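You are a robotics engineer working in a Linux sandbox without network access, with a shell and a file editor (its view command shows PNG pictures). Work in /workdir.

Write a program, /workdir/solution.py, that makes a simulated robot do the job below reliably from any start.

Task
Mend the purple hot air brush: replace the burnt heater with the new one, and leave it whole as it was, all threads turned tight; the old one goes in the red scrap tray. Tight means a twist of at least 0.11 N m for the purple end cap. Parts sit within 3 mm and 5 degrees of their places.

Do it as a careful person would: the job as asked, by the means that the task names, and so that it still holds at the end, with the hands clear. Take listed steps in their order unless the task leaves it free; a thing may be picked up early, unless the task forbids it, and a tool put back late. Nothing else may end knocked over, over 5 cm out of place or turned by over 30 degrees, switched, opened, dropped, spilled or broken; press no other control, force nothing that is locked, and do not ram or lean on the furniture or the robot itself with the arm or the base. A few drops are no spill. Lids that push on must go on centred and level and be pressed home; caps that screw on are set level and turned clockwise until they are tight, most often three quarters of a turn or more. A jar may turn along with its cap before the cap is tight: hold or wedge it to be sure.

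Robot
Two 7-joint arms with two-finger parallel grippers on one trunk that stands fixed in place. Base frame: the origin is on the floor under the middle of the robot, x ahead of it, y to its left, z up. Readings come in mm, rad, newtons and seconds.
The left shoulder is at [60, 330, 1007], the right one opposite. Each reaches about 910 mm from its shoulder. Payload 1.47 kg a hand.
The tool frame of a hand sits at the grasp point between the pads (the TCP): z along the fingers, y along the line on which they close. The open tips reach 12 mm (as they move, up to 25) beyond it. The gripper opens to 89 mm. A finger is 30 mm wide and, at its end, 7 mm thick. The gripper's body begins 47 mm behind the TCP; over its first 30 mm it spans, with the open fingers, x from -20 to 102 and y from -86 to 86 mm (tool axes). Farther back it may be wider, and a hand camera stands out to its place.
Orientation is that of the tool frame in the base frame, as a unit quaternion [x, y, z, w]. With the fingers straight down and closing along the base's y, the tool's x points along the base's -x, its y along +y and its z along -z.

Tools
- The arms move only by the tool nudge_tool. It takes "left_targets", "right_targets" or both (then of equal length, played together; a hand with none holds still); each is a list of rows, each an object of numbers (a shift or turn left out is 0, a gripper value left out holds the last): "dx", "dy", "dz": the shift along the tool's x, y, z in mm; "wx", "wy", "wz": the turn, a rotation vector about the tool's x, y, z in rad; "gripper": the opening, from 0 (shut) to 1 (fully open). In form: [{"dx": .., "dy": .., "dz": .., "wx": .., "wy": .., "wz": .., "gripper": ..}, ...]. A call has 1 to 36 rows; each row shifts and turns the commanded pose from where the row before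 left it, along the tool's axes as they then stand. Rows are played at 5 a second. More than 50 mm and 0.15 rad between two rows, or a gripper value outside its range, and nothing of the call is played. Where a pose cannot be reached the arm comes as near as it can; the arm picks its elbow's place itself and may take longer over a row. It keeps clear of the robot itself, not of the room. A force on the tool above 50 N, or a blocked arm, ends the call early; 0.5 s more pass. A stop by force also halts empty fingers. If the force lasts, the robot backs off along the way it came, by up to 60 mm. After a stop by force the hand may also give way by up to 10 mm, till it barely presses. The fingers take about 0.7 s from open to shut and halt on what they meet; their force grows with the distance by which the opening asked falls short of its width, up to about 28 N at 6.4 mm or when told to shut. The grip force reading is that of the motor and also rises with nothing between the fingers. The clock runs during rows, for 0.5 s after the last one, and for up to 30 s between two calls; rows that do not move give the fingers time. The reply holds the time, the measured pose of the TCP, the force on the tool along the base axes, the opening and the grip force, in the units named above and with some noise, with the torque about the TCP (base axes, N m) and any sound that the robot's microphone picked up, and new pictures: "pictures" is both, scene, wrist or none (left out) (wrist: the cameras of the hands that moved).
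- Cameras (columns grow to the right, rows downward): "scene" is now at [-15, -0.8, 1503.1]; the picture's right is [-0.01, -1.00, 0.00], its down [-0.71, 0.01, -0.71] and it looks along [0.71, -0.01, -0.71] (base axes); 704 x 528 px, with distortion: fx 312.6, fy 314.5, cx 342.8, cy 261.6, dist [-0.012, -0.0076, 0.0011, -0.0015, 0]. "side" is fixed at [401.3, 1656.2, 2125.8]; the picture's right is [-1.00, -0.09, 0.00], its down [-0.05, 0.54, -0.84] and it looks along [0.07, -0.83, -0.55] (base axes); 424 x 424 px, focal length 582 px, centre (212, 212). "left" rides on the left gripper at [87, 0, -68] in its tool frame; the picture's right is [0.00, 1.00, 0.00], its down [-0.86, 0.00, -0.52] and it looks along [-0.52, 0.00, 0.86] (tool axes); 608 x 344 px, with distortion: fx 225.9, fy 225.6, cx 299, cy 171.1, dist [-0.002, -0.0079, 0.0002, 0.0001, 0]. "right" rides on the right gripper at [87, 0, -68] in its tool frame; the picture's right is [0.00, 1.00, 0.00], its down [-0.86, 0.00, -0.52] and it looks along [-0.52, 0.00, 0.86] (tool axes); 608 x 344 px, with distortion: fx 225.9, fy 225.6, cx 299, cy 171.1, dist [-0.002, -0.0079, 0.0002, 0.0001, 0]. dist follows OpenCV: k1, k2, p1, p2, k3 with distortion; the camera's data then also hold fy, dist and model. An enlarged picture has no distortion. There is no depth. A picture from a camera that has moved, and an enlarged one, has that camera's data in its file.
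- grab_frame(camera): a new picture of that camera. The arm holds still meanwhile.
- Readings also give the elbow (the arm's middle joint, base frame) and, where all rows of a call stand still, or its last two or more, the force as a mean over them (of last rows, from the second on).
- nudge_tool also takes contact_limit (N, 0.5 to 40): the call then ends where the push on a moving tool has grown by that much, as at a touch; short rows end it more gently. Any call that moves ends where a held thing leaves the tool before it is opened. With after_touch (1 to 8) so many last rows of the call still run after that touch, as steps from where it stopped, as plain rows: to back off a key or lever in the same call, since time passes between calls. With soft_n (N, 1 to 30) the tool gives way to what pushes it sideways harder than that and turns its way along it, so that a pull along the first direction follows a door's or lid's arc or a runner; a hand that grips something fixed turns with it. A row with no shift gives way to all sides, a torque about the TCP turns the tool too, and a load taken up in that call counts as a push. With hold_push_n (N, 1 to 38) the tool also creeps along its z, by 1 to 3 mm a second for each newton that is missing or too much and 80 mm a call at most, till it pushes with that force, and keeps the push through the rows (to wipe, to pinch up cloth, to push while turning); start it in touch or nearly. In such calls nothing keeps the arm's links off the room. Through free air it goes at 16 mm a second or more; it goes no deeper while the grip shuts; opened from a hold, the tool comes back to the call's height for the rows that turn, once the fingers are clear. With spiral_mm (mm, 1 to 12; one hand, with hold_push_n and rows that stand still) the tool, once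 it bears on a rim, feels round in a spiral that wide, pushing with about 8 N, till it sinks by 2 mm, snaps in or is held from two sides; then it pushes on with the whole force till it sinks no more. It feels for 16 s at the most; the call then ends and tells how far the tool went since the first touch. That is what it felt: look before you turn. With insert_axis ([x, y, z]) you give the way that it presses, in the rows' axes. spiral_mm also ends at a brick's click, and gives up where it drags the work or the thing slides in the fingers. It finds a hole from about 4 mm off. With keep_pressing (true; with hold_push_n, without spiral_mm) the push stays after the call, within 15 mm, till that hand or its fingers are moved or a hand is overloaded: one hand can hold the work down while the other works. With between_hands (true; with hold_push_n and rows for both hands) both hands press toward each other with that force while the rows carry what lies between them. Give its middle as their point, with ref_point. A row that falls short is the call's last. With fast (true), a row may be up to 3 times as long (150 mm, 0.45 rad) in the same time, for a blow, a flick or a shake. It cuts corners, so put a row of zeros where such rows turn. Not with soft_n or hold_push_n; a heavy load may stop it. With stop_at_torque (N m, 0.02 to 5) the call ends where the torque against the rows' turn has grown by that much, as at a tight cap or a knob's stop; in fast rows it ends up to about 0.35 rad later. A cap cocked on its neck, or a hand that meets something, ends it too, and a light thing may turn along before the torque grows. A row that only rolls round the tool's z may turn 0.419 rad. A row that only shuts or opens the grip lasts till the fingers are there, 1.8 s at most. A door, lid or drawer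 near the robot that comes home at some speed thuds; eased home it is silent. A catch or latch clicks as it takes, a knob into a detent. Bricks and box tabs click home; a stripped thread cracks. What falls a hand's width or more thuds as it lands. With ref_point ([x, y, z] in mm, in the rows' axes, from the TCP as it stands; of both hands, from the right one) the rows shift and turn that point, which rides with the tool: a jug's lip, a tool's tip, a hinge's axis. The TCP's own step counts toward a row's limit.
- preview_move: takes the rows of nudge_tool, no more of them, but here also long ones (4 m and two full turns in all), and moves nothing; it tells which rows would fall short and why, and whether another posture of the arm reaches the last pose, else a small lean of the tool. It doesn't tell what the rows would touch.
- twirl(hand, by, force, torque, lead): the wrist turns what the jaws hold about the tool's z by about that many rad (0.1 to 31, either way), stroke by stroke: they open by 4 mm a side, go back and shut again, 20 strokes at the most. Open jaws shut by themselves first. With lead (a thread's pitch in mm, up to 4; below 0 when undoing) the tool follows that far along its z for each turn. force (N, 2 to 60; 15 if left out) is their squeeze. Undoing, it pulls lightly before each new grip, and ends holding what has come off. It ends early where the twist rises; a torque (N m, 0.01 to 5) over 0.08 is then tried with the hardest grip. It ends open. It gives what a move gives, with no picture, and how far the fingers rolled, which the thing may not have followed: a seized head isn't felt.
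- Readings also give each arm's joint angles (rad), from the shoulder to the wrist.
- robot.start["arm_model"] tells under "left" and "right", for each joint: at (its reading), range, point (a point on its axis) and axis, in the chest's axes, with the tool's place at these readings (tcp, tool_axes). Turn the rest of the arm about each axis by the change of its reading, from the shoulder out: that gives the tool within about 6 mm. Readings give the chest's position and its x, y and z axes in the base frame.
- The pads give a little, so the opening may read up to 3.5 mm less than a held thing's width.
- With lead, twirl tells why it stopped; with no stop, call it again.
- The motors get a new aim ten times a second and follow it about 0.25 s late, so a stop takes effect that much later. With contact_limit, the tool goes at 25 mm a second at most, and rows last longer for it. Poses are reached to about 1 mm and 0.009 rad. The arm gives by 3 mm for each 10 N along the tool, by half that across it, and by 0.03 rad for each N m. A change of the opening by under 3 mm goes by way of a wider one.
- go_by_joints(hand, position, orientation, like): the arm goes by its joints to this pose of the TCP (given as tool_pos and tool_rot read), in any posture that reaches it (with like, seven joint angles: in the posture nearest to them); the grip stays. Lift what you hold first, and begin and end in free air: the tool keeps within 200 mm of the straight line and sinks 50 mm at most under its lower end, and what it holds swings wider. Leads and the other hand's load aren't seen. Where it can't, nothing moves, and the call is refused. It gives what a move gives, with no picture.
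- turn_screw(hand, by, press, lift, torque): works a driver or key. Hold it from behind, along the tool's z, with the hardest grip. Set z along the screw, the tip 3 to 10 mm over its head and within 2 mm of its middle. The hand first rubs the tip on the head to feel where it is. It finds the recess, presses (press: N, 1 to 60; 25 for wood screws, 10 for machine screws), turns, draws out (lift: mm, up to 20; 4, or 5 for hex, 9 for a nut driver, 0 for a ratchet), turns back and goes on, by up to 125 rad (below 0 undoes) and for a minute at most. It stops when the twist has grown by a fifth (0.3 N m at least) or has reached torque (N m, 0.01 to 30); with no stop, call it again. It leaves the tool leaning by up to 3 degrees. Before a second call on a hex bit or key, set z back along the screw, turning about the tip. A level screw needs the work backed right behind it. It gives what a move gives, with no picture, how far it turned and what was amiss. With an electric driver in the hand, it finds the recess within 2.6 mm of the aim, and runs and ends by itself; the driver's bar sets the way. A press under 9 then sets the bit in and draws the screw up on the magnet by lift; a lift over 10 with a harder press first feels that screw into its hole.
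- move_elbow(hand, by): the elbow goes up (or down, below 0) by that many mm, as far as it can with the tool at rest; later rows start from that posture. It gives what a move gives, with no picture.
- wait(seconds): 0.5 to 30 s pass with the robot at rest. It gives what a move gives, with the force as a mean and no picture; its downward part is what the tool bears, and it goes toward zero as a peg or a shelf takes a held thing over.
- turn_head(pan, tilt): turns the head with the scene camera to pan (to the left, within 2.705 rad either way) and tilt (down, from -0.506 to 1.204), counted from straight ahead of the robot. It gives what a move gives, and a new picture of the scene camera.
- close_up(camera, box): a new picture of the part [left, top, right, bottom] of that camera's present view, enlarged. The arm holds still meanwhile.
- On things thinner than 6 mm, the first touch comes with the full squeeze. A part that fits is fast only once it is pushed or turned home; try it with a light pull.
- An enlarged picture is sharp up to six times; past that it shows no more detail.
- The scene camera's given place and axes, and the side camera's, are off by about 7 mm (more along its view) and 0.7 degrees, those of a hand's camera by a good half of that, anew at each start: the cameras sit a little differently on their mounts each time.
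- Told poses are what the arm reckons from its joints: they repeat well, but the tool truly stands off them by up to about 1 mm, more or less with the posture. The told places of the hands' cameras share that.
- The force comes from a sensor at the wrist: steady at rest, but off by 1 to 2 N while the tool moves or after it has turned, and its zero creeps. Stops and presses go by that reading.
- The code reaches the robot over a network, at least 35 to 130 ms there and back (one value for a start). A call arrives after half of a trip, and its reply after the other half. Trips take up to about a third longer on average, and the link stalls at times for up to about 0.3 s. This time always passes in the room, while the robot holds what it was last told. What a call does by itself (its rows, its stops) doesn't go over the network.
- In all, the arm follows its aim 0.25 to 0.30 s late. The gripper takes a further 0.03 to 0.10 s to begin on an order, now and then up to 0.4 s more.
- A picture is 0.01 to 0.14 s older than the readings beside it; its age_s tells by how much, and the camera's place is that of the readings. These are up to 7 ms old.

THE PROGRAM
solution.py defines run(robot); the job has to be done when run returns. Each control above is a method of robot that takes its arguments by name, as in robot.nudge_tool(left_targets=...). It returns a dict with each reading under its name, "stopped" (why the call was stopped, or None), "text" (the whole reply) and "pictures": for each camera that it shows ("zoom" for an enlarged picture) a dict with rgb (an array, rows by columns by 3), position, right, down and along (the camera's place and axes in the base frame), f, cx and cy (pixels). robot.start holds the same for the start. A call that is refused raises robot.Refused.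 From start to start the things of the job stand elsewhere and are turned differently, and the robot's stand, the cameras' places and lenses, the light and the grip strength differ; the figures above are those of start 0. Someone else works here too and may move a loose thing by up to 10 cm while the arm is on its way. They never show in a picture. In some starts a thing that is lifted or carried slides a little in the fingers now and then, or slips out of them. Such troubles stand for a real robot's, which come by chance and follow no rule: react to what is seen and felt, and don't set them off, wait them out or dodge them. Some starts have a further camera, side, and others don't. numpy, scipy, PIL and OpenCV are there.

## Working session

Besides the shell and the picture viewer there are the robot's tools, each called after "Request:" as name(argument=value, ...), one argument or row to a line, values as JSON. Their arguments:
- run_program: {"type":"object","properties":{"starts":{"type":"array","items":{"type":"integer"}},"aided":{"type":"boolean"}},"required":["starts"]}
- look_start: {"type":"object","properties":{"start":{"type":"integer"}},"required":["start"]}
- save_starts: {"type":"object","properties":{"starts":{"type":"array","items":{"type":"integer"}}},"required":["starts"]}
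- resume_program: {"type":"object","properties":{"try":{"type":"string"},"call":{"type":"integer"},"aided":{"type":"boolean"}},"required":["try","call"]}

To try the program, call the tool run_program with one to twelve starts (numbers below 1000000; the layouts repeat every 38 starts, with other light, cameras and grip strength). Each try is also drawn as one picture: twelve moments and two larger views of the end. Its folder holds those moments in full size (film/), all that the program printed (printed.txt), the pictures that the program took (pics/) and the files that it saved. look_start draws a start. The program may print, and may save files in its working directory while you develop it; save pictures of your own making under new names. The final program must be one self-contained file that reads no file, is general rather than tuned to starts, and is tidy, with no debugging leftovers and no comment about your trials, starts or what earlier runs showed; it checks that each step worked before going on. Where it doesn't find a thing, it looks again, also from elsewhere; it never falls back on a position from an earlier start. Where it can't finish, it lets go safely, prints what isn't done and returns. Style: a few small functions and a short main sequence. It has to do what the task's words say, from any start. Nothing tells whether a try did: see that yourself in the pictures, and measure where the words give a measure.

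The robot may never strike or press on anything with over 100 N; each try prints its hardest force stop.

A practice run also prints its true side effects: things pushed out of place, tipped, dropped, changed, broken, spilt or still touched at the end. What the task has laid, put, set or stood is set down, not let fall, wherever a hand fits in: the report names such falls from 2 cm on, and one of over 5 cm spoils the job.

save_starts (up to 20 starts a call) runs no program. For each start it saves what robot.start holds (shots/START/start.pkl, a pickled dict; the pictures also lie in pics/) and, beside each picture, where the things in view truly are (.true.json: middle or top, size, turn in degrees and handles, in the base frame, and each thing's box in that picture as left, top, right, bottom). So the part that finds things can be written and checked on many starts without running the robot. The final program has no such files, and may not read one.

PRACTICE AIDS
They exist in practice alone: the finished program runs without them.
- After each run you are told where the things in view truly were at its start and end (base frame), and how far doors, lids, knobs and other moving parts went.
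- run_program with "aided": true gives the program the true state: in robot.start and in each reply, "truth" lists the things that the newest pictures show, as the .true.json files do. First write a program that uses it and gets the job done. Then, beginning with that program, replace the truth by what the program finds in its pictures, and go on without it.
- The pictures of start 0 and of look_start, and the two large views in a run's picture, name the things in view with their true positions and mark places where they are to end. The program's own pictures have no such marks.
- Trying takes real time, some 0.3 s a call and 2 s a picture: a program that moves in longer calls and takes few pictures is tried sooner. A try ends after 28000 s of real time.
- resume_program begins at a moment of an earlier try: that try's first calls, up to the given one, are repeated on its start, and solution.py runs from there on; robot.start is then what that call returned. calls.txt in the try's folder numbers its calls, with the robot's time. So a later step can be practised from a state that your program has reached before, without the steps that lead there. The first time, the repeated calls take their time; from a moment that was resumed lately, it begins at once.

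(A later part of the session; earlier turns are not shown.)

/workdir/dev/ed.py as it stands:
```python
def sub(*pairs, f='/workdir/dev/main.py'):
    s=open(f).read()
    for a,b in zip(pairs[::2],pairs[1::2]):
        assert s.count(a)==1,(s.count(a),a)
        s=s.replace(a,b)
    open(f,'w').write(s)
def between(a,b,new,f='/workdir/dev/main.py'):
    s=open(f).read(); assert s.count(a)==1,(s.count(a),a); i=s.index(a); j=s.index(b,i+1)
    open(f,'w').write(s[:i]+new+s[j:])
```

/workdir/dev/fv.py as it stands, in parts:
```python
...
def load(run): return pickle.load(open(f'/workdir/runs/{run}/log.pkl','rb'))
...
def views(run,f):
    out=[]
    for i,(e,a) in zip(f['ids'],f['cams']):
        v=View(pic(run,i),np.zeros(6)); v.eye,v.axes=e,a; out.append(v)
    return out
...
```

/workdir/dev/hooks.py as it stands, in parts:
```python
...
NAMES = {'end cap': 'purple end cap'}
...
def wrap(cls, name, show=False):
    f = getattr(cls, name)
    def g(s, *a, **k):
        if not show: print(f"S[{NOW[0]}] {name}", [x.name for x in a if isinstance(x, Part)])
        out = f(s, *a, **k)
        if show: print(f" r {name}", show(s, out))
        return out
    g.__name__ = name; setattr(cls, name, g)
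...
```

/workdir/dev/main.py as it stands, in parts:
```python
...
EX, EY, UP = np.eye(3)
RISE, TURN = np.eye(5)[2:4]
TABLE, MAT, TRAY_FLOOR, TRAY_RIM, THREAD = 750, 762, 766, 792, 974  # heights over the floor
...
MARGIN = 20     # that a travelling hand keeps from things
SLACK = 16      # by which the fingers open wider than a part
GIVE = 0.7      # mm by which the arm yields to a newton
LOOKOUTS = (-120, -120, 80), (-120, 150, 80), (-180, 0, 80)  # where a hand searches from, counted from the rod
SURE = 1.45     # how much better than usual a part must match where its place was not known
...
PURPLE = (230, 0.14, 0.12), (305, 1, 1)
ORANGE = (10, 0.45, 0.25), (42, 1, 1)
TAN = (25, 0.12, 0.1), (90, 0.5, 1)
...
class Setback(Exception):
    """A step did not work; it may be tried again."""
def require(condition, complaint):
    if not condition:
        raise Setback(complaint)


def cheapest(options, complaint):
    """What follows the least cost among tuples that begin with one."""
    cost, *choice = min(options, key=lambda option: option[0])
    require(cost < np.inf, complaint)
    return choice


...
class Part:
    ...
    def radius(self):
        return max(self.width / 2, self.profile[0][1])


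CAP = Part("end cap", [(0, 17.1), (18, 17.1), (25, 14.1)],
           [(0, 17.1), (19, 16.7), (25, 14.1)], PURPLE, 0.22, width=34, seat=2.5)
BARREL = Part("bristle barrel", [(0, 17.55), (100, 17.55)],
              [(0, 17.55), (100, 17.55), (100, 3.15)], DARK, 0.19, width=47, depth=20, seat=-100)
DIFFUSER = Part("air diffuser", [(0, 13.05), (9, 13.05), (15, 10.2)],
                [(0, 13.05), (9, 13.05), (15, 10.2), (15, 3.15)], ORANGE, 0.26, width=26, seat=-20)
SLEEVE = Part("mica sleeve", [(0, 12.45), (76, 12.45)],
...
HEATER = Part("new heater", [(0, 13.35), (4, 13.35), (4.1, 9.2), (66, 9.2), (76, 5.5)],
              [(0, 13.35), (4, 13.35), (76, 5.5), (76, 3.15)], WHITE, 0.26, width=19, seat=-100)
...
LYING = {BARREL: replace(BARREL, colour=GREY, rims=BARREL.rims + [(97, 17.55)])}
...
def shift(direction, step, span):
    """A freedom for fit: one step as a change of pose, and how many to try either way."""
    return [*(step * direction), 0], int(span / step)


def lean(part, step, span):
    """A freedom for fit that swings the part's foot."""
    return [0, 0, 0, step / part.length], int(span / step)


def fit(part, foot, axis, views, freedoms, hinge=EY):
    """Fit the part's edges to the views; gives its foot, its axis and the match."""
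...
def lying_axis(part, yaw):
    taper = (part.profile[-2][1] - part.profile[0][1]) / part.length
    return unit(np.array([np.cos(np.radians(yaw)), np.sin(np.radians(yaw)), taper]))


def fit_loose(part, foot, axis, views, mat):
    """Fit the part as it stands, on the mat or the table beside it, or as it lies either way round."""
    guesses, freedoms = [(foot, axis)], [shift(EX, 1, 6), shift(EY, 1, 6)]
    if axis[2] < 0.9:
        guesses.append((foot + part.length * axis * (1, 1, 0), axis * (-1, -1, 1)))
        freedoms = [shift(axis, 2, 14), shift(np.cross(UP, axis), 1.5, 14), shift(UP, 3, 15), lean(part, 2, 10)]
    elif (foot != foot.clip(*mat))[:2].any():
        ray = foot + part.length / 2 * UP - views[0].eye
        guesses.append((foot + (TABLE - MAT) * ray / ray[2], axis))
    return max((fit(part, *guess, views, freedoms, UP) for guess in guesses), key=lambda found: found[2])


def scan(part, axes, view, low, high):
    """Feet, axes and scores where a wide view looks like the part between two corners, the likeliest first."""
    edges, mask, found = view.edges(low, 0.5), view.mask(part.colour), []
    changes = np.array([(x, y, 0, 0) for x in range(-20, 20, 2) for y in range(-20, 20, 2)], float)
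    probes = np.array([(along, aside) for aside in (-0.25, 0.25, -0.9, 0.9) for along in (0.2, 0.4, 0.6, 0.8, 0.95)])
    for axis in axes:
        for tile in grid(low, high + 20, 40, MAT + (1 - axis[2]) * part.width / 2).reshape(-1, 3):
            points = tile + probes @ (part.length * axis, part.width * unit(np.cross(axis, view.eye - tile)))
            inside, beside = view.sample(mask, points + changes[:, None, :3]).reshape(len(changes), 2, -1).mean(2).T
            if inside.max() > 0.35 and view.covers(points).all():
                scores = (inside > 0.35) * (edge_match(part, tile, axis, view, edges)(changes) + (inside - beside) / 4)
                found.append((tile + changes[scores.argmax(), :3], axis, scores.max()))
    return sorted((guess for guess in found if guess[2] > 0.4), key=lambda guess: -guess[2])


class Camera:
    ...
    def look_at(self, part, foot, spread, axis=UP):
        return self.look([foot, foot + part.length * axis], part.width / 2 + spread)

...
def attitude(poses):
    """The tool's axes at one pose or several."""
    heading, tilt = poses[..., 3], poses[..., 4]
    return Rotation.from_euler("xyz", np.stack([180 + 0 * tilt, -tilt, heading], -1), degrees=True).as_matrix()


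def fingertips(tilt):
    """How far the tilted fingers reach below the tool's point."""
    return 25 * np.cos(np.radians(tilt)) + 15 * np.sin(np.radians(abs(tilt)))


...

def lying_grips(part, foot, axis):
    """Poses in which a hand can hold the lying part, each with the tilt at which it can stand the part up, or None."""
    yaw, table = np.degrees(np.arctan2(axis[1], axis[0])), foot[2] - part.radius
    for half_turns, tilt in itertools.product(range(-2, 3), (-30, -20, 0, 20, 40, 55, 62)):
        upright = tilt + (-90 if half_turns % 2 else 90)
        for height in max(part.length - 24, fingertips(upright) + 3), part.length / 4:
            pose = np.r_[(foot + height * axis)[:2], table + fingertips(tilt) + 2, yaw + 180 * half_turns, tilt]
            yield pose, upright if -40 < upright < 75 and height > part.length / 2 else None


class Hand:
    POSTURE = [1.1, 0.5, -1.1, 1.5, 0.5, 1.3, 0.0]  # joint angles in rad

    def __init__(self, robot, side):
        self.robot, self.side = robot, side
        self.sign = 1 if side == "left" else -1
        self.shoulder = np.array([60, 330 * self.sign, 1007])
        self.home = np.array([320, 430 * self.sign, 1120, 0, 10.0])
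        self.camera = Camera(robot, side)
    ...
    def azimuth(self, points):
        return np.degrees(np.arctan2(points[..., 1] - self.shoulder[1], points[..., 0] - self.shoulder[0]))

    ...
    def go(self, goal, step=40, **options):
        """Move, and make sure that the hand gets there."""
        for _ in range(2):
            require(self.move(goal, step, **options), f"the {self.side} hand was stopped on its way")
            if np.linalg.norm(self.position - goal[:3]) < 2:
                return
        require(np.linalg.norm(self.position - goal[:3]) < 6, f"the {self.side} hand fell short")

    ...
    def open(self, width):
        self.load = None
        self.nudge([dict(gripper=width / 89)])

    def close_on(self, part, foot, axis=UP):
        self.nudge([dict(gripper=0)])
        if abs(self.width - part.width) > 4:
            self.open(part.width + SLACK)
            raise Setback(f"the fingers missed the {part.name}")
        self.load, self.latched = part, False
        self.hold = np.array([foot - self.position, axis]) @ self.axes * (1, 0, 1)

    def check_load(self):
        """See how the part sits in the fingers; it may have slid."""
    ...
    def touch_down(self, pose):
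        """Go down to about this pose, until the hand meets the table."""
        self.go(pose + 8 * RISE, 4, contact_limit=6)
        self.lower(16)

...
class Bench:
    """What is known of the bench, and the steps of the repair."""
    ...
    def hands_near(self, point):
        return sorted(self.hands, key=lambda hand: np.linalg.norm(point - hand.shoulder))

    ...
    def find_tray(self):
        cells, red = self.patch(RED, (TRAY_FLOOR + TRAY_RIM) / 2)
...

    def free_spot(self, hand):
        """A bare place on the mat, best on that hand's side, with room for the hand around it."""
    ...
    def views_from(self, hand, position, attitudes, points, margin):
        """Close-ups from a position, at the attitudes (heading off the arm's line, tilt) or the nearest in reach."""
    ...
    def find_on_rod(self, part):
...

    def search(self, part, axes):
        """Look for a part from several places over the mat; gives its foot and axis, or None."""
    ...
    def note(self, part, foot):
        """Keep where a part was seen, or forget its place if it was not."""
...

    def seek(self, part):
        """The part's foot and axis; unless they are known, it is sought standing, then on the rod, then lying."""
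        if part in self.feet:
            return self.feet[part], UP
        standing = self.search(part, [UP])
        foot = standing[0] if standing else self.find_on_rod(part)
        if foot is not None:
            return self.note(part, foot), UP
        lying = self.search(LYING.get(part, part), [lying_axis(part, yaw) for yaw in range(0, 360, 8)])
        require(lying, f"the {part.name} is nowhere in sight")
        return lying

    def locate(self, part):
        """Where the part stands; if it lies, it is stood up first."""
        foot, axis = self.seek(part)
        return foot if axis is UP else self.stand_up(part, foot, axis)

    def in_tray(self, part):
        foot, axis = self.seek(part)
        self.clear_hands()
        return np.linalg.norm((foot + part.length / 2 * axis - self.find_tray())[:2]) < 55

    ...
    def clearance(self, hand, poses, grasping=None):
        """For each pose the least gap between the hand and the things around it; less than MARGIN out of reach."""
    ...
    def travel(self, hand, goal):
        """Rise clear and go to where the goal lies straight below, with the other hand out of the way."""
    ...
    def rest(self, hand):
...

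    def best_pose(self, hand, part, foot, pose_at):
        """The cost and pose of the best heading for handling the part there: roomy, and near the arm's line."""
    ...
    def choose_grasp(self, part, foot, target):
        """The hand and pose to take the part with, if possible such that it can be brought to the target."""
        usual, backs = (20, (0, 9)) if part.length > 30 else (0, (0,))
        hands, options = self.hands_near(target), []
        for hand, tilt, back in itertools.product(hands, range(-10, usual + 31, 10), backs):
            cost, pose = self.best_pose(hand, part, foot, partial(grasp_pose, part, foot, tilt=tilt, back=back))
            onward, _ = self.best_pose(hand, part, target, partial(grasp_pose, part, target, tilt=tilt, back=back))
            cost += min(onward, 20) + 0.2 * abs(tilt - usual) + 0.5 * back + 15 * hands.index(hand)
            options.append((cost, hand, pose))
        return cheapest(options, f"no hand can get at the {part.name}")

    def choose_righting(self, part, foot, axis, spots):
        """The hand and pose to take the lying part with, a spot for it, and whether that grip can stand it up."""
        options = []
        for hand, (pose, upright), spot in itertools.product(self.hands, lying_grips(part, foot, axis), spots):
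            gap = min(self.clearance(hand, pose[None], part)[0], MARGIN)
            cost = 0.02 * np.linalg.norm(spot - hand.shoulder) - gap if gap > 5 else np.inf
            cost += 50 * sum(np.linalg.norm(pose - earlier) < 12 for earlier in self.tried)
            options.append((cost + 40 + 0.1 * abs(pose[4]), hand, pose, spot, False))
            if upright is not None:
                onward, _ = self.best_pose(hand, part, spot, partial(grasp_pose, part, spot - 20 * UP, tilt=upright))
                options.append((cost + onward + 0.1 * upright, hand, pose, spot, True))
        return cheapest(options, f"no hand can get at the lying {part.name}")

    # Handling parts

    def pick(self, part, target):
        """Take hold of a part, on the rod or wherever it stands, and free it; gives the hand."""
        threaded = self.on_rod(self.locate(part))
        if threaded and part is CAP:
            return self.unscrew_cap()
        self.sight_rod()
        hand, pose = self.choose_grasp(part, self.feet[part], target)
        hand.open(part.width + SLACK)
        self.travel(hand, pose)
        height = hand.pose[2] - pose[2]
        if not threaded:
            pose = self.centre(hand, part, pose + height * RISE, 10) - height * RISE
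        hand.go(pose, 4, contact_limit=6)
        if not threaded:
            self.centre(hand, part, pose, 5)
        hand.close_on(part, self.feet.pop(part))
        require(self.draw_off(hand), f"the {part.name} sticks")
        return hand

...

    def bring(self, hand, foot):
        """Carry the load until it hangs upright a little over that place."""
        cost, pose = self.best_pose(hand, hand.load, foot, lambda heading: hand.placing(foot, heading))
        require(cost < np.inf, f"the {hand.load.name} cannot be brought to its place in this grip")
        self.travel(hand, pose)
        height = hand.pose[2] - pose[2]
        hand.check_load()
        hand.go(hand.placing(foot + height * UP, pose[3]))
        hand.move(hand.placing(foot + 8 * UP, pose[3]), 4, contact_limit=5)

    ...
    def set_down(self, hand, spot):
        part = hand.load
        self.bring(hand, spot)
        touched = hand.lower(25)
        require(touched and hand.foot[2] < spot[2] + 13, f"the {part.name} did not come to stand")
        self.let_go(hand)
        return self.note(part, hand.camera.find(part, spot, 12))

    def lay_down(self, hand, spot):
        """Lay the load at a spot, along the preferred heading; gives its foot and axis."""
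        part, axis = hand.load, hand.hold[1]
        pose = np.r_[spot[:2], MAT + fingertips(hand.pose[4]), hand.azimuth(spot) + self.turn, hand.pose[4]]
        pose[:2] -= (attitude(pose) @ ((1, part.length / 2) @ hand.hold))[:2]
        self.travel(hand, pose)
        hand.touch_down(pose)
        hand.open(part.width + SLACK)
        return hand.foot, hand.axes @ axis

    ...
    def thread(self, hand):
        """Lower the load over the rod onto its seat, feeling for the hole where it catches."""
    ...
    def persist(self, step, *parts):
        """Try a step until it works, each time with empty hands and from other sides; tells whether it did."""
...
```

```bash
cd /workdir/dev; ls; cat b.sh s.sh c.sh hooks.py x5.py x6.py ed.py; ls ..; ls ../tries 2>/dev/null | tail
```

```text
b.sh
c.sh
cal.pkl
e1.py
e2.py
e3.py
e4.py
e5.py
e6.py
e7.py
e8.py
e9.py
ed.py
fk.py
fv.py
hooks.py
lg.py
lib0.py
m.png
m1.png
main.py
main_v1.py
main_v2.py
main_v3.py
main_v4.py
main_v5.py
mont.py
p.sh
s.sh
t1.py
t10.py
t11.py
t12.py
t13.py
t14.py
t15.py
t16.py
t17.py
t18.py
t19.py
t2.py
t20.py
t21.pkl
t21.py
t22.py
t3.py
t4.py
t5.py
t6.py
t7.py
t8.py
t9.py
util.py
vis.py
wide.pkl
x1.py
x2.py
x3.py
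x4.py
x5.py
x6.py
x7.py
#!/bin/bash
cd /workdir; cat dev/main.py dev/hooks.py $@ > solution.py; python3 -c "import solution"
#!/bin/bash
for d in /workdir/runs/$1_*; do echo "== ${d##*_start} sp$(grep -c spiral $d/printed.txt)" $(grep -E "^(Setback|Not done|The brush|CRASH)" $d/printed.txt | sed 's/Setback: //; s/The brush is mended/OK/' | cut -c1-70 | uniq -c | sed -E 's/^ +1 //; s/^ +//' | tr '\n' '|'); done
#!/bin/bash
sed -E "s/ +/ /g; s/\[ /[/g; s/ \]/]/g; s/ q \[[^]]*\]//; s/nudge //; s/contact_limit/cl/; s/STOP stopped in row ([0-9]+).{0,93}/STOP\1/; s/'//g" | cut -c1-${1:-150}


# ---- development logging ----
import pickle, time, traceback
np.set_printoptions(precision=1, suppress=True, linewidth=200)
LOG = dict(pics=[], fits=[]); NOW = [0.0]; TRUE = {}
NAMES = {'end cap': 'purple end cap'}
class Spy:
    def __init__(s, r): s._r = r; s.start = r.start; s.Refused = r.Refused
    def __getattr__(s, name):
        f = getattr(s._r, name)
        def call(**kw):
            r = f(**kw)
            NOW[0] = r.get('time_s', NOW[0])
            if 'zoom' in r.get('pictures', {}):
                p = r['pictures']['zoom']; p['id'] = len(LOG['pics']); p['cam'] = kw['camera']; p['t'] = NOW[0]
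                p['truth'] = {t['name']: t for t in r.pop('truth', [])}
                LOG['pics'].append(dict(p, rgb=cv2.imencode('.png', p['rgb'])[1]))
            side = kw.get('hand') or next((k[:-8] for k in kw if k.endswith('_targets')), None)
            if side:
                opts = {k: v for k, v in kw.items() if not isinstance(v, list) and k != 'hand'}
                extra = [l for l in r['text'].split('\n') if not l.startswith(('left', 'right', 'chest', 'head ', 'time_s', 'truth', 'stopped in'))]
                e = Rotation.from_quat(r[side + '_tool_rot']).as_euler('xyz', degrees=True)
                print(f"  m[{NOW[0]}] {side[0]} {name[:5]} n{len(kw.get(side + '_targets', []))}", opts or '', np.r_[r[side + '_tool_pos'], e[2], -e[1]], 'F', np.array(r[side + '_contact_force']), 'Tz', r[side + '_torque'][2], 'w', r[side + '_gripper_width'], 'q', np.array(r[side + '_joint angles']), 'STOP ' + r['stopped'][:110] if r['stopped'] else '', extra or '')
            return r
        return call
_fit = fit
def fit(part, foot, axis, views, freedoms, hinge=EY):
    t = time.process_time(); out = _fit(part, foot, axis, views, freedoms, hinge)
    tr = views[-1].picture.get('truth', {}).get(NAMES.get(part.name, part.name))
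    err = '' if not tr else f"err {out[0] + out[1] * part.length / 2 - tr['centre']} tilt {tr['tilt']} yaw {tr['yaw']}"
    ids = [v.picture['id'] for v in views]
    print(f" f{len(LOG['fits'])} {part.name} {views[0].picture['cam'][0]}{ids} k{len(freedoms)}", out[0], 'd', out[0] - foot, 'lean %.1f' % np.degrees(np.arccos(min(1, out[1] @ axis / np.linalg.norm(axis) ** 2))), 's %.2f' % out[2], err)
    LOG['fits'].append(dict(part=part.name, foot=foot, axis=axis, ids=ids, cams=[(v.eye, v.axes) for v in views], freedoms=freedoms, hinge=hinge, out=out))
    return out
def wrap(cls, name, show=False):
    f = getattr(cls, name)
    def g(s, *a, **k):
        if not show: print(f"S[{NOW[0]}] {name}", [x.name for x in a if isinstance(x, Part)])
        out = f(s, *a, **k)
        if show: print(f" r {name}", show(s, out))
        return out
    g.__name__ = name; setattr(cls, name, g)
for n in 'survey unscrew_cap take_off scrap put_on tighten_cap search stand_up thread set_down'.split(): wrap(Bench, n)
for n in 'find_tray free_spot'.split(): wrap(Bench, n, lambda s, o: (o, LOG['pics'][-1]['truth'].get('scrap', {}).get('top')))
wrap(Bench, 'choose_grasp', lambda s, o: (o[0].side, o[1]))
wrap(Hand, 'lift', lambda s, o: o)
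wrap(Camera, 'calibrate', lambda s, o: (s.name, o, s.mount_error * [1, 1, 1, 573, 573, 573]))
_run = run
def run(robot):
    try: _run(Spy(robot))
    except Exception: print('CRASH', traceback.format_exc())
    pickle.dump(LOG, open('log.pkl', 'wb')); print('END', NOW[0], 'cpu', round(time.process_time()), ' ' * 2500)

DONE = set()
def topple(s, hand):
    part = hand.load
    if not hasattr(s, 'rng'):
        s.rng = np.random.default_rng(int(s.robot.start['left_tool_pos'][0] * 10)); s.victim = (BARREL, BARREL, SLEEVE, HEATER)[s.rng.integers(4)]
    if part is not s.victim or DONE: return
    DONE.add(part); tray = s.tray
    while True:
        spot = s.rng.uniform(s.mat[0] + (70, 110, 0), s.mat[1] - (70, 110, 0))
        if 90 < np.linalg.norm((spot - s.rod)[:2]) < 220 and np.linalg.norm(spot - tray) > 130 and all(np.linalg.norm((spot - f)[:2]) > 70 for f in s.feet.values()): break
    s.bring(hand, spot + 25 * UP)
    pose = hand.pose; pose[4] += 36 * s.rng.choice([-1, 1]); pose[3] += s.rng.uniform(-30, 30)
    hand.move(pose); hand.open(part.width + SLACK)
    hand.move(hand.pose + 100 * RISE)
    raise Setback('X ' + part.name)
_thread = Bench.thread
def thread(s, hand):
    if hand.load is HEATER: topple(s, hand)
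    _thread(s, hand)
Bench.thread = thread
_set = Bench.set_down
def set_down(s, hand, spot):
    if hand.load is not HEATER: topple(s, hand)
    return _set(s, hand, spot)
Bench.set_down = set_down
_survey = Bench.survey
def survey(s): _survey(s); s.tray = s.find_tray()
Bench.survey = survey
wrap(Bench, 'choose_righting', lambda s, o: (o[0].side, *o[1:]))
wrap(Hand, 'wring', lambda s, o: o)

def _run(robot):
    b = Bench(robot); b.persist(b.survey); hand = b.main
    def show(tag):
        t = b.head.look_at(CAP, b.rod - 100 * UP, 150).picture['truth']
        print('T', tag, NOW[0], {k: v['centre'] for k, v in t.items() if k.startswith('purple')})
    for n, pose in enumerate(b.cap_grips(1)):
        hand.move(pose, fast=True); b.draw_off(hand, 6); show('pull')
        if n == 2: break
    b.tighten_cap(); show('tight')
    hand.close_on(CAP, hand.foot)
    for f in (8, 8, 15, 15, 22):
        hand.nudge([{}] * 15, hold_push_n=f); show(f)
    hand.aim = hand.unloaded, hand.axes; hand.ease(); hand.open(50); show('open')
    robot.wait(seconds=30); show('wait')
def sub(*pairs, f='/workdir/dev/main.py'):
    s=open(f).read()
    for a,b in zip(pairs[::2],pairs[1::2]):
        assert s.count(a)==1,(s.count(a),a)
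        s=s.replace(a,b)
    open(f,'w').write(s)
def between(a,b,new,f='/workdir/dev/main.py'):
    s=open(f).read(); assert s.count(a)==1,(s.count(a),a); i=s.index(a); j=s.index(b,i+1)
    open(f,'w').write(s[:i]+new+s[j:])
dev
pics
runs
shots
solution.py
start0
```

```bash
cd /workdir/dev; cp main.py main_v6.py; cat > e10.py <<'EOF'
from ed import *
sub("LOOKOUTS = (-120, -120, 80), (-120, 150, 80), (-180, 0, 80)  # where a hand searches from, counted from the rod",
    "LOOKOUTS = (-120, -120, 80), (-120, 150, 80), (-180, 0, 80), (-20, 230, 80)  # to search from, counted from the rod",
    "ORANGE = (10, 0.45, 0.25)", "ORANGE = (10, 0.52, 0.25)",
    "[(0, 17.1), (19, 16.7), (25, 14.1)], PURPLE", "[(0, 3.15), (0, 17.1), (19, 16.7), (25, 14.1)], PURPLE",
    "[(0, 13.05), (9, 13.05), (15, 10.2), (15, 3.15)], ORANGE", "[(0, 3.15), (0, 13.05), (9, 13.05), (15, 10.2), (15, 3.15)], ORANGE",
'''        return max(self.width / 2, self.profile[0][1])
''', '''        return max(self.width / 2, self.profile[0][1])

    @property
    def squat(self):
        return self.length < self.width
''',
"(20, (0, 9)) if part.length > 30 else (0, (0,))", "(0, (0,)) if part.squat else (20, (0, 9))")
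between("def fit_loose(", "def scan(", '''def fit_loose(part, foot, axis, views, mat):
    """Fit the part as it lies or stands, on the mat or the table beside it, and the other way round if it can be."""
    guesses, freedoms = [(foot, axis)], [shift(EX, 1, 6), shift(EY, 1, 6)]
    if abs(axis[2]) < 0.9:
        guesses.append((foot + part.length * axis * (1, 1, 0), axis * (-1, -1, 1)))
        freedoms = [shift(axis, 2, 14), shift(np.cross(UP, axis), 1.5, 14), shift(UP, 3, 15), lean(part, 2, 10)]
    else:
        if (foot != foot.clip(*mat))[:2].any():
            ray = foot + part.length / 2 * axis - views[0].eye
            guesses.append((foot + (TABLE - MAT) * ray / ray[2], axis))
        if part.squat:
            guesses += [(guess + part.length * axis, -axis) for guess, _ in guesses]
    return max((fit(part, *guess, views, freedoms, UP) for guess in guesses), key=lambda found: found[2])


''')
between("def lying_grips(", "class Hand:", '''def righting_grips(part, foot, axis):
    """Poses that hold a fallen part, each with the tilt that raises its top by a quarter turn, or None."""
    if axis[2] < -0.9:
        for heading, (tilt, turned) in itertools.product(range(-180, 181, 15), ((-20, 70), (60, -30))):
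            pose = np.r_[foot + (fingertips(tilt) + 2 - part.length) * UP, heading, tilt]
            yield pose - np.r_[22 * attitude(pose)[:2, 2], 0, 0, 0], turned
        return
    yaw, table = np.degrees(np.arctan2(axis[1], axis[0])), foot[2] - part.radius
    for half_turns, tilt in itertools.product(range(-2, 3), (-30, -20, 0, 20, 40, 55, 62)):
        turned = tilt + (-90 if half_turns % 2 else 90)
        for height in max(part.length - 24, fingertips(turned) - 6), part.length / 4:
            pose = np.r_[(foot + height * axis)[:2], table + fingertips(tilt) + 2, yaw + 180 * half_turns, tilt]
            yield pose, turned if -40 < turned < 75 and height > part.length / 2 else None


''')
EOF
python3 e10.py; grep -n "lying_grips" main.py; python3 - <<'EOF'
import sys; sys.path.insert(0,'/workdir/dev')
from main import *
# where is the widest line of a lying squat part in the finger frame?
for part,wide in ((CAP,(0,18)),(DIFFUSER,(0,9))):
    foot=np.array([0,0,MAT+part.radius]); axis=EX
    for pose,t in righting_grips(part,foot,axis):
        if pose[3] not in (0,180): continue
        A=attitude(pose); l=[(foot+h*axis-pose[:3])@A for h in wide]
        print(part.name,pose.round(0),t,'x',l[0][0].round(0),l[1][0].round(0),'z',l[0][2].round(0),l[1][2].round(0))
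EOF
```

```text
794:        for hand, (pose, upright), spot in itertools.product(self.hands, lying_grips(part, foot, axis), spots):
end cap [ 19.   0. 793.   0. -30.] 60 x -10.0 6.0 z 22.0 13.0
end cap [  6.   0. 793.   0. -30.] None x 2.0 17.0 z 15.0 6.0
end cap [ 17.   0. 793.   0. -20.] 70 x -11.0 6.0 z 18.0 12.0
end cap [  6.   0. 793.   0. -20.] None x -1.0 16.0 z 15.0 9.0
end cap [  9.   0. 789.   0.   0.] None x -9.0 9.0 z 10.0 10.0
end cap [  6.   0. 789.   0.   0.] None x -6.0 12.0 z 10.0 10.0
end cap [  1.   0. 793.   0.  20.] None x -6.0 11.0 z 12.0 19.0
end cap [  6.   0. 793.   0.  20.] None x -10.0 6.0 z 11.0 17.0
end cap [  1.   0. 793.   0.  40.] None x -10.0 4.0 z 10.0 21.0
end cap [  6.   0. 793.   0.  40.] None x -14.0 0.0 z 6.0 18.0
end cap [  1.   0. 791.   0.  55.] None x -10.0 0.0 z 6.0 21.0
end cap [  6.   0. 791.   0.  55.] None x -13.0 -3.0 z 1.0 16.0
end cap [  1.   0. 789.   0.  62.] None x -9.0 -1.0 z 4.0 20.0
end cap [  6.   0. 789.   0.  62.] None x -12.0 -3.0 z -1.0 15.0
end cap [  1.   0. 793. 180. -30.] None x 8.0 -8.0 z 12.0 21.0
end cap [  6.   0. 793. 180. -30.] None x 12.0 -3.0 z 9.0 18.0
end cap [  1.   0. 793. 180. -20.] None x 6.0 -11.0 z 12.0 19.0
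end cap [  6.   0. 793. 180. -20.] None x 10.0 -6.0 z 11.0 17.0
end cap [  9.   0. 789. 180.   0.] None x 9.0 -9.0 z 10.0 10.0
end cap [  6.   0. 789. 180.   0.] None x 6.0 -12.0 z 10.0 10.0
end cap [ 17.   0. 793. 180.  20.] None x 11.0 -6.0 z 18.0 12.0
end cap [  6.   0. 793. 180.  20.] None x 1.0 -16.0 z 15.0 9.0
end cap [ 22.   0. 793. 180.  40.] None x 8.0 -6.0 z 24.0 13.0
end cap [  6.   0. 793. 180.  40.] None x -4.0 -18.0 z 15.0 3.0
end cap [ 23.   0. 791. 180.  55.] -35 x 4.0 -7.0 z 26.0 11.0
end cap [  6.   0. 791. 180.  55.] None x -6.0 -16.0 z 12.0 -3.0
end cap [ 23.   0. 789. 180.  62.] -28 x 2.0 -6.0 z 25.0 9.0
end cap [  6.   0. 789. 180.  62.] None x -6.0 -14.0 z 10.0 -6.0
air diffuser [ 19.   0. 793.   0. -30.] 60 x -8.0 -0.0 z 25.0 21.0
air diffuser [  4.   0. 793.   0. -30.] None x 6.0 14.0 z 18.0 13.0
air diffuser [ 17.   0. 793.   0. -20.] 70 x -10.0 -1.0 z 22.0 19.0
air diffuser [  4.   0. 793.   0. -20.] None x 2.0 11.0 z 18.0 15.0
air diffuser [  9.   0. 789.   0.   0.] None x -9.0 -0.0 z 14.0 14.0
air diffuser [  4.   0. 789.   0.   0.] None x -4.0 5.0 z 14.0 14.0
air diffuser [ -0.   0. 793.   0.  20.] None x -6.0 3.0 z 17.0 20.0
air diffuser [  4.   0. 793.   0.  20.] None x -10.0 -1.0 z 15.0 18.0
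air diffuser [ -9.   0. 793.   0.  40.] None x -5.0 2.0 z 19.0 25.0
air diffuser [  4.   0. 793.   0.  40.] None x -14.0 -7.0 z 11.0 17.0
air diffuser [ -9.   0. 791.   0.  55.] None x -8.0 -2.0 z 16.0 24.0
air diffuser [  4.   0. 791.   0.  55.] None x -15.0 -10.0 z 6.0 13.0
air diffuser [ -9.   0. 789.   0.  62.] None x -8.0 -4.0 z 14.0 22.0
air diffuser [  4.   0. 789.   0.  62.] None x -14.0 -10.0 z 3.0 11.0
air diffuser [ -6.   0. 793. 180. -30.] None x 4.0 -4.0 z 18.0 23.0
air diffuser [  4.   0. 793. 180. -30.] None x 12.0 5.0 z 14.0 18.0
air diffuser [ -0.   0. 793. 180. -20.] None x 6.0 -3.0 z 17.0 20.0
air diffuser [  4.   0. 793. 180. -20.] None x 10.0 1.0 z 15.0 18.0
air diffuser [  9.   0. 789. 180.   0.] None x 9.0 0.0 z 14.0 14.0
air diffuser [  4.   0. 789. 180.   0.] None x 4.0 -5.0 z 14.0 14.0
air diffuser [ 17.   0. 793. 180.  20.] None x 10.0 1.0 z 22.0 19.0
air diffuser [  4.   0. 793. 180.  20.] None x -2.0 -11.0 z 18.0 15.0
air diffuser [ 22.   0. 793. 180.  40.] None x 5.0 -2.0 z 27.0 22.0
air diffuser [  4.   0. 793. 180.  40.] None x -9.0 -15.0 z 16.0 10.0
air diffuser [ 23.   0. 791. 180.  55.] -35 x 0.0 -5.0 z 28.0 20.0
air diffuser [  4.   0. 791. 180.  55.] None x -11.0 -16.0 z 12.0 5.0
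air diffuser [ 23.   0. 789. 180.  62.] -28 x -1.0 -6.0 z 27.0 19.0
air diffuser [  4.   0. 789. 180.  62.] None x -11.0 -15.0 z 10.0 2.0
```

```bash
cd /workdir/dev; cat > e11.py <<'EOF'
from ed import *
between("def righting_grips(", "class Hand:", '''def righting_grips(part, foot, axis):
    """Poses that hold a fallen part, each with a tilt to put it down at: the same, or one that raises its top."""
    if axis[2] < -0.9:
        for heading, (tilt, turned) in itertools.product(range(-180, 181, 15), ((-20, 70), (60, -30))):
            pose = np.r_[foot + (fingertips(tilt) + 2 - part.length) * UP, heading, tilt]
            yield pose - np.r_[22 * attitude(pose)[:2, 2], 0, 0, 0], turned
        return
    yaw, table = np.degrees(np.arctan2(axis[1], axis[0])), foot[2] - part.radius
    for half_turns, tilt in itertools.product(range(-2, 3), (-30, -20, 0, 20, 40, 55, 62)):
        lower, upper = (np.r_[(foot + height * axis)[:2], table + fingertips(tilt) + 2, yaw + 180 * half_turns, tilt]
                        for height in (part.length / 4, max(part.length - 24, 17)))
        yield from ((lower, tilt), (upper, tilt))
        turned = tilt + (-90 if half_turns % 2 else 90)
        if -40 < turned < 75:
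            yield upper, turned


''')
between("    def choose_righting(", "    # Handling parts", '''    def choose_righting(self, part, foot, axis, spots):
        """The hand and pose to take the fallen part with, and the spot and tilt at which to put it down."""
        options = []
        for hand, (pose, tilt), spot in itertools.product(self.hands, righting_grips(part, foot, axis), spots):
            gap = min(self.clearance(hand, pose[None], part)[0], MARGIN)
            cost = 0.02 * np.linalg.norm(spot - hand.shoulder) - gap if gap > 5 else np.inf
            cost += 50 * sum(np.linalg.norm(pose - earlier) < 12 for earlier in self.tried)
            if tilt == pose[4]:
                cost += 40 + 0.1 * abs(tilt)
            else:
                end = spot + max(part.length - 24, fingertips(tilt)) * UP
                cost += 0.1 * tilt + self.best_pose(hand, part, spot, lambda heading: np.r_[end, heading, tilt])[0]
            options.append((cost, hand, pose, spot, tilt))
        return cheapest(options, f"no hand can get at the fallen {part.name}")

''')
between("    def lay_down(", "    def thread(", '''    def lay_down(self, hand, spot, tilt):
        """Lay the load on its side at a spot; gives its foot and axis."""
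        part, (foot, axis) = hand.load, hand.hold

        def pose_at(heading):
            pose = np.r_[spot + fingertips(tilt) * UP, heading, tilt]
            return pose - np.r_[attitude(pose)[:2] @ (foot + part.length / 2 * axis), 0, 0, 0]
        hand.touch_down(self.carry(hand, spot, pose_at))
        hand.open(part.width + SLACK)
        return hand.foot, hand.axes @ axis

    def stand_up(self, part, foot, axis):
        """Set a fallen part upright, after laying it down anew if need be; gives its foot."""
        self.rest(self.main)
        spots = [self.free_spot(hand) for hand in self.hands]
        for _ in range(3):
            ends = np.array([foot, foot + part.length * axis])
            views = self.views_from(self.hands_near(foot)[0], ends.mean(0) + 110 * UP, [(-60, 10), (60, 10)], ends, 45)
            foot, axis, match = fit_loose(LYING.get(part, part), foot, axis, views, self.mat)
            require(match > SURE * part.match, f"the {part.name} does not lie where it seemed to")
            if axis[2] > 0.9:
                return self.note(part, foot)
            hand, pose, spot, tilt = self.choose_righting(part, foot, axis, spots)
            self.tried.append(pose)
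            hand.open(part.width + SLACK)
            self.travel(hand, pose)
            hand.touch_down(pose)
            hand.go(hand.pose + 2.5 * RISE)
            hand.close_on(part, foot, axis)
            if tilt != pose[4] and axis[2] > -0.9:
                return self.set_down(hand, spot)
            foot, axis = self.lay_down(hand, spot, tilt)
        raise Setback(f"the {part.name} cannot be stood up")

''')
between("    def bring(", "        height = hand.pose[2] - pose[2]\n        hand.check_load()", '''    def carry(self, hand, foot, pose_at):
        """Carry the load to over a place, at the best heading; gives the pose that puts it there."""
        cost, pose = self.best_pose(hand, hand.load, foot, pose_at)
        require(cost < np.inf, f"the {hand.load.name} cannot be brought to its place in this grip")
        self.travel(hand, pose)
        return pose

    def bring(self, hand, foot):
        """Carry the load until it hangs upright a little over that place."""
        pose = self.carry(hand, foot, partial(hand.placing, foot))
''')
between("    def seek(", "    def in_tray(", '''    def seek(self, part):
        """The part's foot and axis; unless they are known, it is sought standing, then on the rod, then lying."""
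        if part in self.feet:
            return self.feet[part], UP
        foot, axis = self.search(part, [UP]) or (self.find_on_rod(part), UP)
        if foot is not None:
            return self.note(part, foot) if axis[2] > 0.9 else foot, axis
        lying = self.search(LYING.get(part, part), [lying_axis(part, yaw) for yaw in range(0, 360, 8)])
        require(lying, f"the {part.name} is nowhere in sight")
        return lying

    def locate(self, part):
        """Where the part stands; if it has fallen over, it is stood up first."""
        foot, axis = self.seek(part)
        return foot if axis[2] > 0.9 else self.stand_up(part, foot, axis)

''')
sub("hand.foot[2] < spot[2] + 13", "hand.foot[2] < spot[2] + 15")
EOF
python3 e11.py
cat > x8.py <<'EOF'

wrap(Bench, 'choose_righting', lambda s, o: (o[0].side, *o[1:]))
def _run(robot):
    b = Bench(robot); b.persist(b.survey); tray = b.find_tray()
    rng = np.random.default_rng(int(robot.start['left_tool_pos'][0] * 10))
    part = (CAP, DIFFUSER)[rng.integers(2)]
    b.persist(b.locate, HEATER)
    for p in (CAP, BARREL, DIFFUSER):
        b.persist(b.take_off, p)
        if p is part: break
    def show(tag):
        t = b.head.look_at(CAP, b.rod - 200 * UP, 400).picture['truth'].get(NAMES.get(part.name, part.name))
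        print('Setback:', tag, t and (np.round(t['centre']).astype(int).tolist(), t['tilt']))
    def drop():
        while True:
            spot = rng.uniform(b.mat[0] + (40, 90, 0), b.mat[1] - (70, 110, 0))
            if 90 < np.linalg.norm((spot - b.rod)[:2]) < 220 and np.linalg.norm(spot - tray) > 130 and all(np.linalg.norm((spot - f)[:2]) > 70 for f in b.feet.values()): break
        hand = b.pick(part, spot)
        tilt = rng.uniform(55, 80)
        pose = np.r_[spot + rng.uniform(110, 150) * UP, hand.azimuth(spot) + rng.uniform(-50, 50), tilt]
        b.travel(hand, pose)
        hand.open(part.width + SLACK)
    for n in range(5):
        b.tried = []
        if not b.persist(drop): break
        b.persist(b.clear_hands); show('X ' + part.name)
        ok = b.persist(b.locate, part)
        b.persist(b.clear_hands); show('->')
        if not ok: break
EOF
./b.sh dev/x8.py; awk 'length>120' main.py
```

```text
(no output)
```

Request:
run_program(
  starts=[304,305,306,307,308,309,310,311,312,313,314,315],
  aided=true,
)

```text
start 304: the program ran to its end; ended at 1980 s after 1045 calls; force stops 0; side effects: none; picture: runs/032_start304/film.png
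truly, at the start (base frame, mm): bristle barrel middle [570.0, 90.0, 924.0], turned -90.0 degrees; new heater middle [644.0, 48.0, 800.0], turned 112.0 degrees; purple end cap middle [570.0, 90.0, 987.0], turned -90.0 degrees; scrap top [675.0, -130.0, 766.0], turned -90.0 degrees
truly, at the end (base frame, mm): mica sleeve middle [570.0, 90.0, 923.0], turned -90.0 degrees; air diffuser middle [579.0, 175.0, 769.0], turned -132.0 degrees; bristle barrel middle [600.0, 265.0, 812.0], turned -89.0 degrees; new heater middle [644.0, 48.0, 800.0], turned 112.0 degrees; purple end cap middle [528.0, 318.0, 774.0], turned 45.0 degrees; burnt heater middle [570.0, 90.0, 919.0], turned -90.0 degrees; scrap top [675.0, -130.0, 766.0], turned -90.0 degrees

start 305: the program ran to its end; ended at 660 s after 372 calls; force stops 0; side effects: hb diffuser on the floor; hb sleeve is still touched; picture: runs/032_start305/film.png
truly, at the start (base frame, mm): bristle barrel middle [620.0, 140.0, 924.0], turned -90.0 degrees; new heater middle [557.0, 11.0, 800.0], turned 168.0 degrees; purple end cap middle [620.0, 140.0, 987.0], turned -90.0 degrees; scrap top [725.0, -80.0, 766.0], turned -90.0 degrees
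truly, at the end (base frame, mm): mica sleeve middle [668.0, 175.0, 984.0], turned -70.0 degrees; air diffuser middle [133.0, 527.0, 8.0], turned 10.0 degrees; bristle barrel middle [705.0, 394.0, 812.0], turned -89.0 degrees; new heater middle [593.0, 36.0, 800.0], turned 166.0 degrees; purple end cap middle [626.0, 356.0, 774.0], turned 41.0 degrees; burnt heater middle [662.0, 166.0, 917.0], turned -91.0 degrees; scrap top [758.0, -59.0, 766.0], turned -91.0 degrees; purple brush handle middle [660.0, 165.0, 877.0], turned -91.0 degrees; brush repair board middle [709.0, 162.0, 777.0], turned -91.0 degrees; red scrap tray middle [758.0, -59.0, 777.0], turned -91.0 degrees; brush leaflet middle [665.0, -446.0, 883.0], turned -71.0 degrees

start 306: the program ran to its end; ended at 764 s after 480 calls; force stops 0; side effects: none; picture: runs/032_start306/film.png
truly, at the start (base frame, mm): bristle barrel middle [620.0, 90.0, 924.0], turned -90.0 degrees; new heater middle [570.0, 8.0, 800.0], turned -144.0 degrees; purple end cap middle [620.0, 90.0, 987.0], turned -90.0 degrees; scrap top [671.0, -98.0, 766.0], turned -7.0 degrees; purple brush handle middle [619.0, 90.0, 872.0], turned -90.0 degrees
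truly, at the end (base frame, mm): mica sleeve middle [620.0, 90.0, 921.0], turned -90.0 degrees; air diffuser middle [616.0, 276.0, 769.0], turned -17.0 degrees; bristle barrel middle [655.0, 270.0, 812.0], turned -84.0 degrees; new heater middle [570.0, 8.0, 800.0], turned -144.0 degrees; purple end cap middle [583.0, 322.0, 774.0], turned 44.0 degrees; burnt heater middle [620.0, 90.0, 917.0], turned -90.0 degrees; scrap top [677.0, -98.0, 766.0], turned -4.0 degrees; brush leaflet middle [655.0, -496.0, 883.0], turned -85.0 degrees

start 307: the program ran to its end; ended at 602 s after 368 calls; force stops 0; side effects: none; picture: runs/032_start307/film.png
truly, at the start (base frame, mm): bristle barrel middle [620.0, 40.0, 924.0], turned -90.0 degrees; new heater middle [604.0, -32.0, 800.0], turned -106.0 degrees; purple end cap middle [620.0, 40.0, 987.0], turned -90.0 degrees; scrap top [725.0, -180.0, 766.0], turned -90.0 degrees; purple brush handle middle [619.0, 40.0, 872.0], turned -90.0 degrees
truly, at the end (base frame, mm): mica sleeve middle [620.0, 40.0, 921.0], turned -90.0 degrees; air diffuser middle [610.0, 222.0, 769.0], turned 140.0 degrees; bristle barrel middle [652.0, 219.0, 812.0], turned -89.0 degrees; new heater middle [604.0, -32.0, 800.0], turned -106.0 degrees; purple end cap middle [578.0, 272.0, 774.0], turned 44.0 degrees; burnt heater middle [620.0, 40.0, 917.0], turned -90.0 degrees; scrap top [725.0, -180.0, 766.0], turned -90.0 degrees

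start 308: the program ran to its end; ended at 832 s after 519 calls; force stops 0; side effects: hb diffuser on the floor; picture: runs/032_start308/film.png
truly, at the start (base frame, mm): bristle barrel middle [620.0, 140.0, 924.0], turned -90.0 degrees; new heater middle [588.0, -36.0, 800.0], turned -5.0 degrees; purple end cap middle [620.0, 140.0, 987.0], turned -90.0 degrees; scrap top [725.0, -80.0, 766.0], turned -90.0 degrees
truly, at the end (base frame, mm): mica sleeve middle [622.0, 140.0, 921.0], turned 24.0 degrees; air diffuser middle [514.0, 271.0, 8.0], turned 120.0 degrees; bristle barrel middle [664.0, 371.0, 812.0], turned -90.0 degrees; new heater middle [588.0, -36.0, 800.0], turned -5.0 degrees; purple end cap middle [583.0, 332.0, 774.0], turned 45.0 degrees; scrap top [725.0, -80.0, 766.0], turned -90.0 degrees; wooden linen sorter middle [675.0, 635.0, 766.0], turned -90.0 degrees; purple brush handle middle [621.0, 140.0, 877.0], turned -90.0 degrees; brush repair board middle [670.0, 140.0, 777.0], turned -90.0 degrees; brush leaflet middle [661.0, -460.0, 883.0], turned -80.0 degrees

start 309: the program ran to its end; ended at 514 s after 313 calls; force stops 0; side effects: none; picture: runs/032_start309/film.png
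truly, at the start (base frame, mm): bristle barrel middle [570.0, 140.0, 924.0], turned -90.0 degrees; new heater middle [619.0, 209.0, 800.0], turned -84.0 degrees; purple end cap middle [570.0, 140.0, 987.0], turned -90.0 degrees; scrap top [602.0, -42.0, 766.0], turned -155.0 degrees; purple brush handle middle [569.0, 140.0, 872.0], turned -90.0 degrees
truly, at the end (base frame, mm): bristle barrel middle [570.0, 140.0, 928.0], turned -90.0 degrees; new heater middle [619.0, 209.0, 800.0], turned -84.0 degrees; purple end cap middle [646.0, 147.0, 774.0], turned 151.0 degrees; scrap top [602.0, -42.0, 766.0], turned -155.0 degrees; brush leaflet middle [618.0, -410.0, 883.0], turned -75.0 degrees

start 310: the program ran to its end; ended at 739 s after 403 calls; force stops 0; side effects: none; picture: runs/032_start310/film.png
truly, at the start (base frame, mm): bristle barrel middle [570.0, 40.0, 924.0], turned -90.0 degrees; new heater middle [595.0, -29.0, 800.0], turned -136.0 degrees; purple end cap middle [570.0, 40.0, 987.0], turned -90.0 degrees; scrap top [580.0, -184.0, 766.0], turned 160.0 degrees
truly, at the end (base frame, mm): bristle barrel middle [570.0, 40.0, 929.0], turned -90.0 degrees; new heater middle [595.0, -29.0, 800.0], turned -136.0 degrees; purple end cap middle [555.0, 254.0, 774.0], turned 57.0 degrees; scrap top [580.0, -184.0, 766.0], turned 160.0 degrees; brush leaflet middle [636.0, -503.0, 883.0], turned -87.0 degrees

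start 311: the program ran to its end; ended at 1086 s after 712 calls; force stops 0; side effects: none; picture: runs/032_start311/film.png
truly, at the start (base frame, mm): bristle barrel middle [570.0, 90.0, 924.0], turned -90.0 degrees; new heater middle [495.0, 146.0, 800.0], turned 102.0 degrees; purple end cap middle [570.0, 90.0, 987.0], turned -90.0 degrees; scrap top [624.0, -101.0, 766.0], turned 92.0 degrees; purple brush handle middle [569.0, 90.0, 872.0], turned -90.0 degrees
truly, at the end (base frame, mm): mica sleeve middle [570.0, 90.0, 921.0], turned -89.0 degrees; air diffuser middle [465.0, 185.0, 763.0], turned 90.0 degrees; bristle barrel middle [601.0, 265.0, 812.0], turned -90.0 degrees; new heater middle [495.0, 146.0, 800.0], turned 102.0 degrees; purple end cap middle [527.0, 318.0, 774.0], turned 45.0 degrees; burnt heater middle [570.0, 90.0, 917.0], turned -90.0 degrees; scrap top [624.0, -101.0, 766.0], turned 92.0 degrees; brush leaflet middle [620.0, -468.0, 883.0], turned -76.0 degrees

start 312: the program ran to its end; ended at 828 s after 587 calls; force stops 0; side effects: none; picture: runs/032_start312/film.png
truly, at the start (base frame, mm): bristle barrel middle [570.0, 40.0, 924.0], turned -90.0 degrees; new heater middle [620.0, 9.0, 800.0], turned -170.0 degrees; purple end cap middle [570.0, 40.0, 987.0], turned -90.0 degrees; scrap top [675.0, -180.0, 766.0], turned -90.0 degrees
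truly, at the end (base frame, mm): bristle barrel middle [570.0, 40.0, 928.0], turned -90.0 degrees; new heater middle [620.0, 9.0, 800.0], turned -170.0 degrees; purple end cap middle [523.0, 47.0, 779.0], turned -12.0 degrees; scrap top [675.0, -180.0, 766.0], turned -90.0 degrees

start 313: the program ran to its end; ended at 1209 s after 702 calls; force stops 0; side effects: none; picture: runs/032_start313/film.png
truly, at the start (base frame, mm): bristle barrel middle [570.0, 140.0, 924.0], turned -90.0 degrees; new heater middle [579.0, -75.0, 800.0], turned -23.0 degrees; purple end cap middle [570.0, 140.0, 987.0], turned -90.0 degrees; scrap top [675.0, -80.0, 766.0], turned -90.0 degrees; purple brush handle middle [569.0, 140.0, 872.0], turned -90.0 degrees
truly, at the end (base frame, mm): mica sleeve middle [556.0, 144.0, 994.0], turned 36.0 degrees; air diffuser middle [609.0, 277.0, 775.0], turned 140.0 degrees; bristle barrel middle [603.0, 361.0, 812.0], turned -89.0 degrees; new heater middle [578.0, -78.0, 800.0], turned -23.0 degrees; purple end cap middle [522.0, 326.0, 774.0], turned 44.0 degrees; burnt heater middle [569.0, 137.0, 918.0], turned -90.0 degrees; scrap top [674.0, -83.0, 766.0], turned -90.0 degrees; brush repair board middle [619.0, 137.0, 777.0], turned -90.0 degrees; purple brush handle middle [568.0, 137.0, 878.0], turned -90.0 degrees; wooden linen sorter middle [625.0, 635.0, 766.0], turned -90.0 degrees; red scrap tray middle [674.0, -83.0, 777.0], turned -90.0 degrees; brush leaflet middle [656.0, -392.0, 883.0], turned -92.0 degrees

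start 314: the program ran to its end; ended at 566 s after 378 calls; force stops 0; side effects: none; picture: runs/032_start314/film.png
truly, at the start (base frame, mm): bristle barrel middle [520.0, 90.0, 924.0], turned -90.0 degrees; new heater middle [363.0, -8.0, 759.0], turned -73.0 degrees; purple end cap middle [520.0, 90.0, 987.0], turned -90.0 degrees; scrap top [625.0, -130.0, 766.0], turned -90.0 degrees; purple brush handle middle [519.0, 90.0, 872.0], turned -90.0 degrees
truly, at the end (base frame, mm): mica sleeve middle [519.0, 90.0, 920.0], turned -90.0 degrees; air diffuser middle [539.0, 125.0, 769.0], turned -17.0 degrees; bristle barrel middle [625.0, 318.0, 812.0], turned -89.0 degrees; new heater middle [475.0, 319.0, 800.0], turned 171.0 degrees; purple end cap middle [551.0, 270.0, 774.0], turned 45.0 degrees; burnt heater middle [520.0, 90.0, 916.0], turned -90.0 degrees; scrap top [625.0, -130.0, 766.0], turned -90.0 degrees; brush leaflet middle [618.0, -470.0, 883.0], turned -103.0 degrees

start 315: the program ran to its end; ended at 846 s after 593 calls; force stops 0; side effects: none; picture: runs/032_start315/film.png
truly, at the start (base frame, mm): bristle barrel middle [670.0, 190.0, 924.0], turned -90.0 degrees; new heater middle [667.0, 258.0, 800.0], turned -45.0 degrees; purple end cap middle [670.0, 190.0, 987.0], turned -90.0 degrees; scrap top [775.0, -30.0, 766.0], turned -90.0 degrees
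truly, at the end (base frame, mm): bristle barrel middle [670.0, 190.0, 928.0], turned -90.0 degrees; new heater middle [667.0, 258.0, 800.0], turned -45.0 degrees; purple end cap middle [783.0, 180.0, 779.0], turned 104.0 degrees; scrap top [775.0, -30.0, 766.0], turned -90.0 degrees
```

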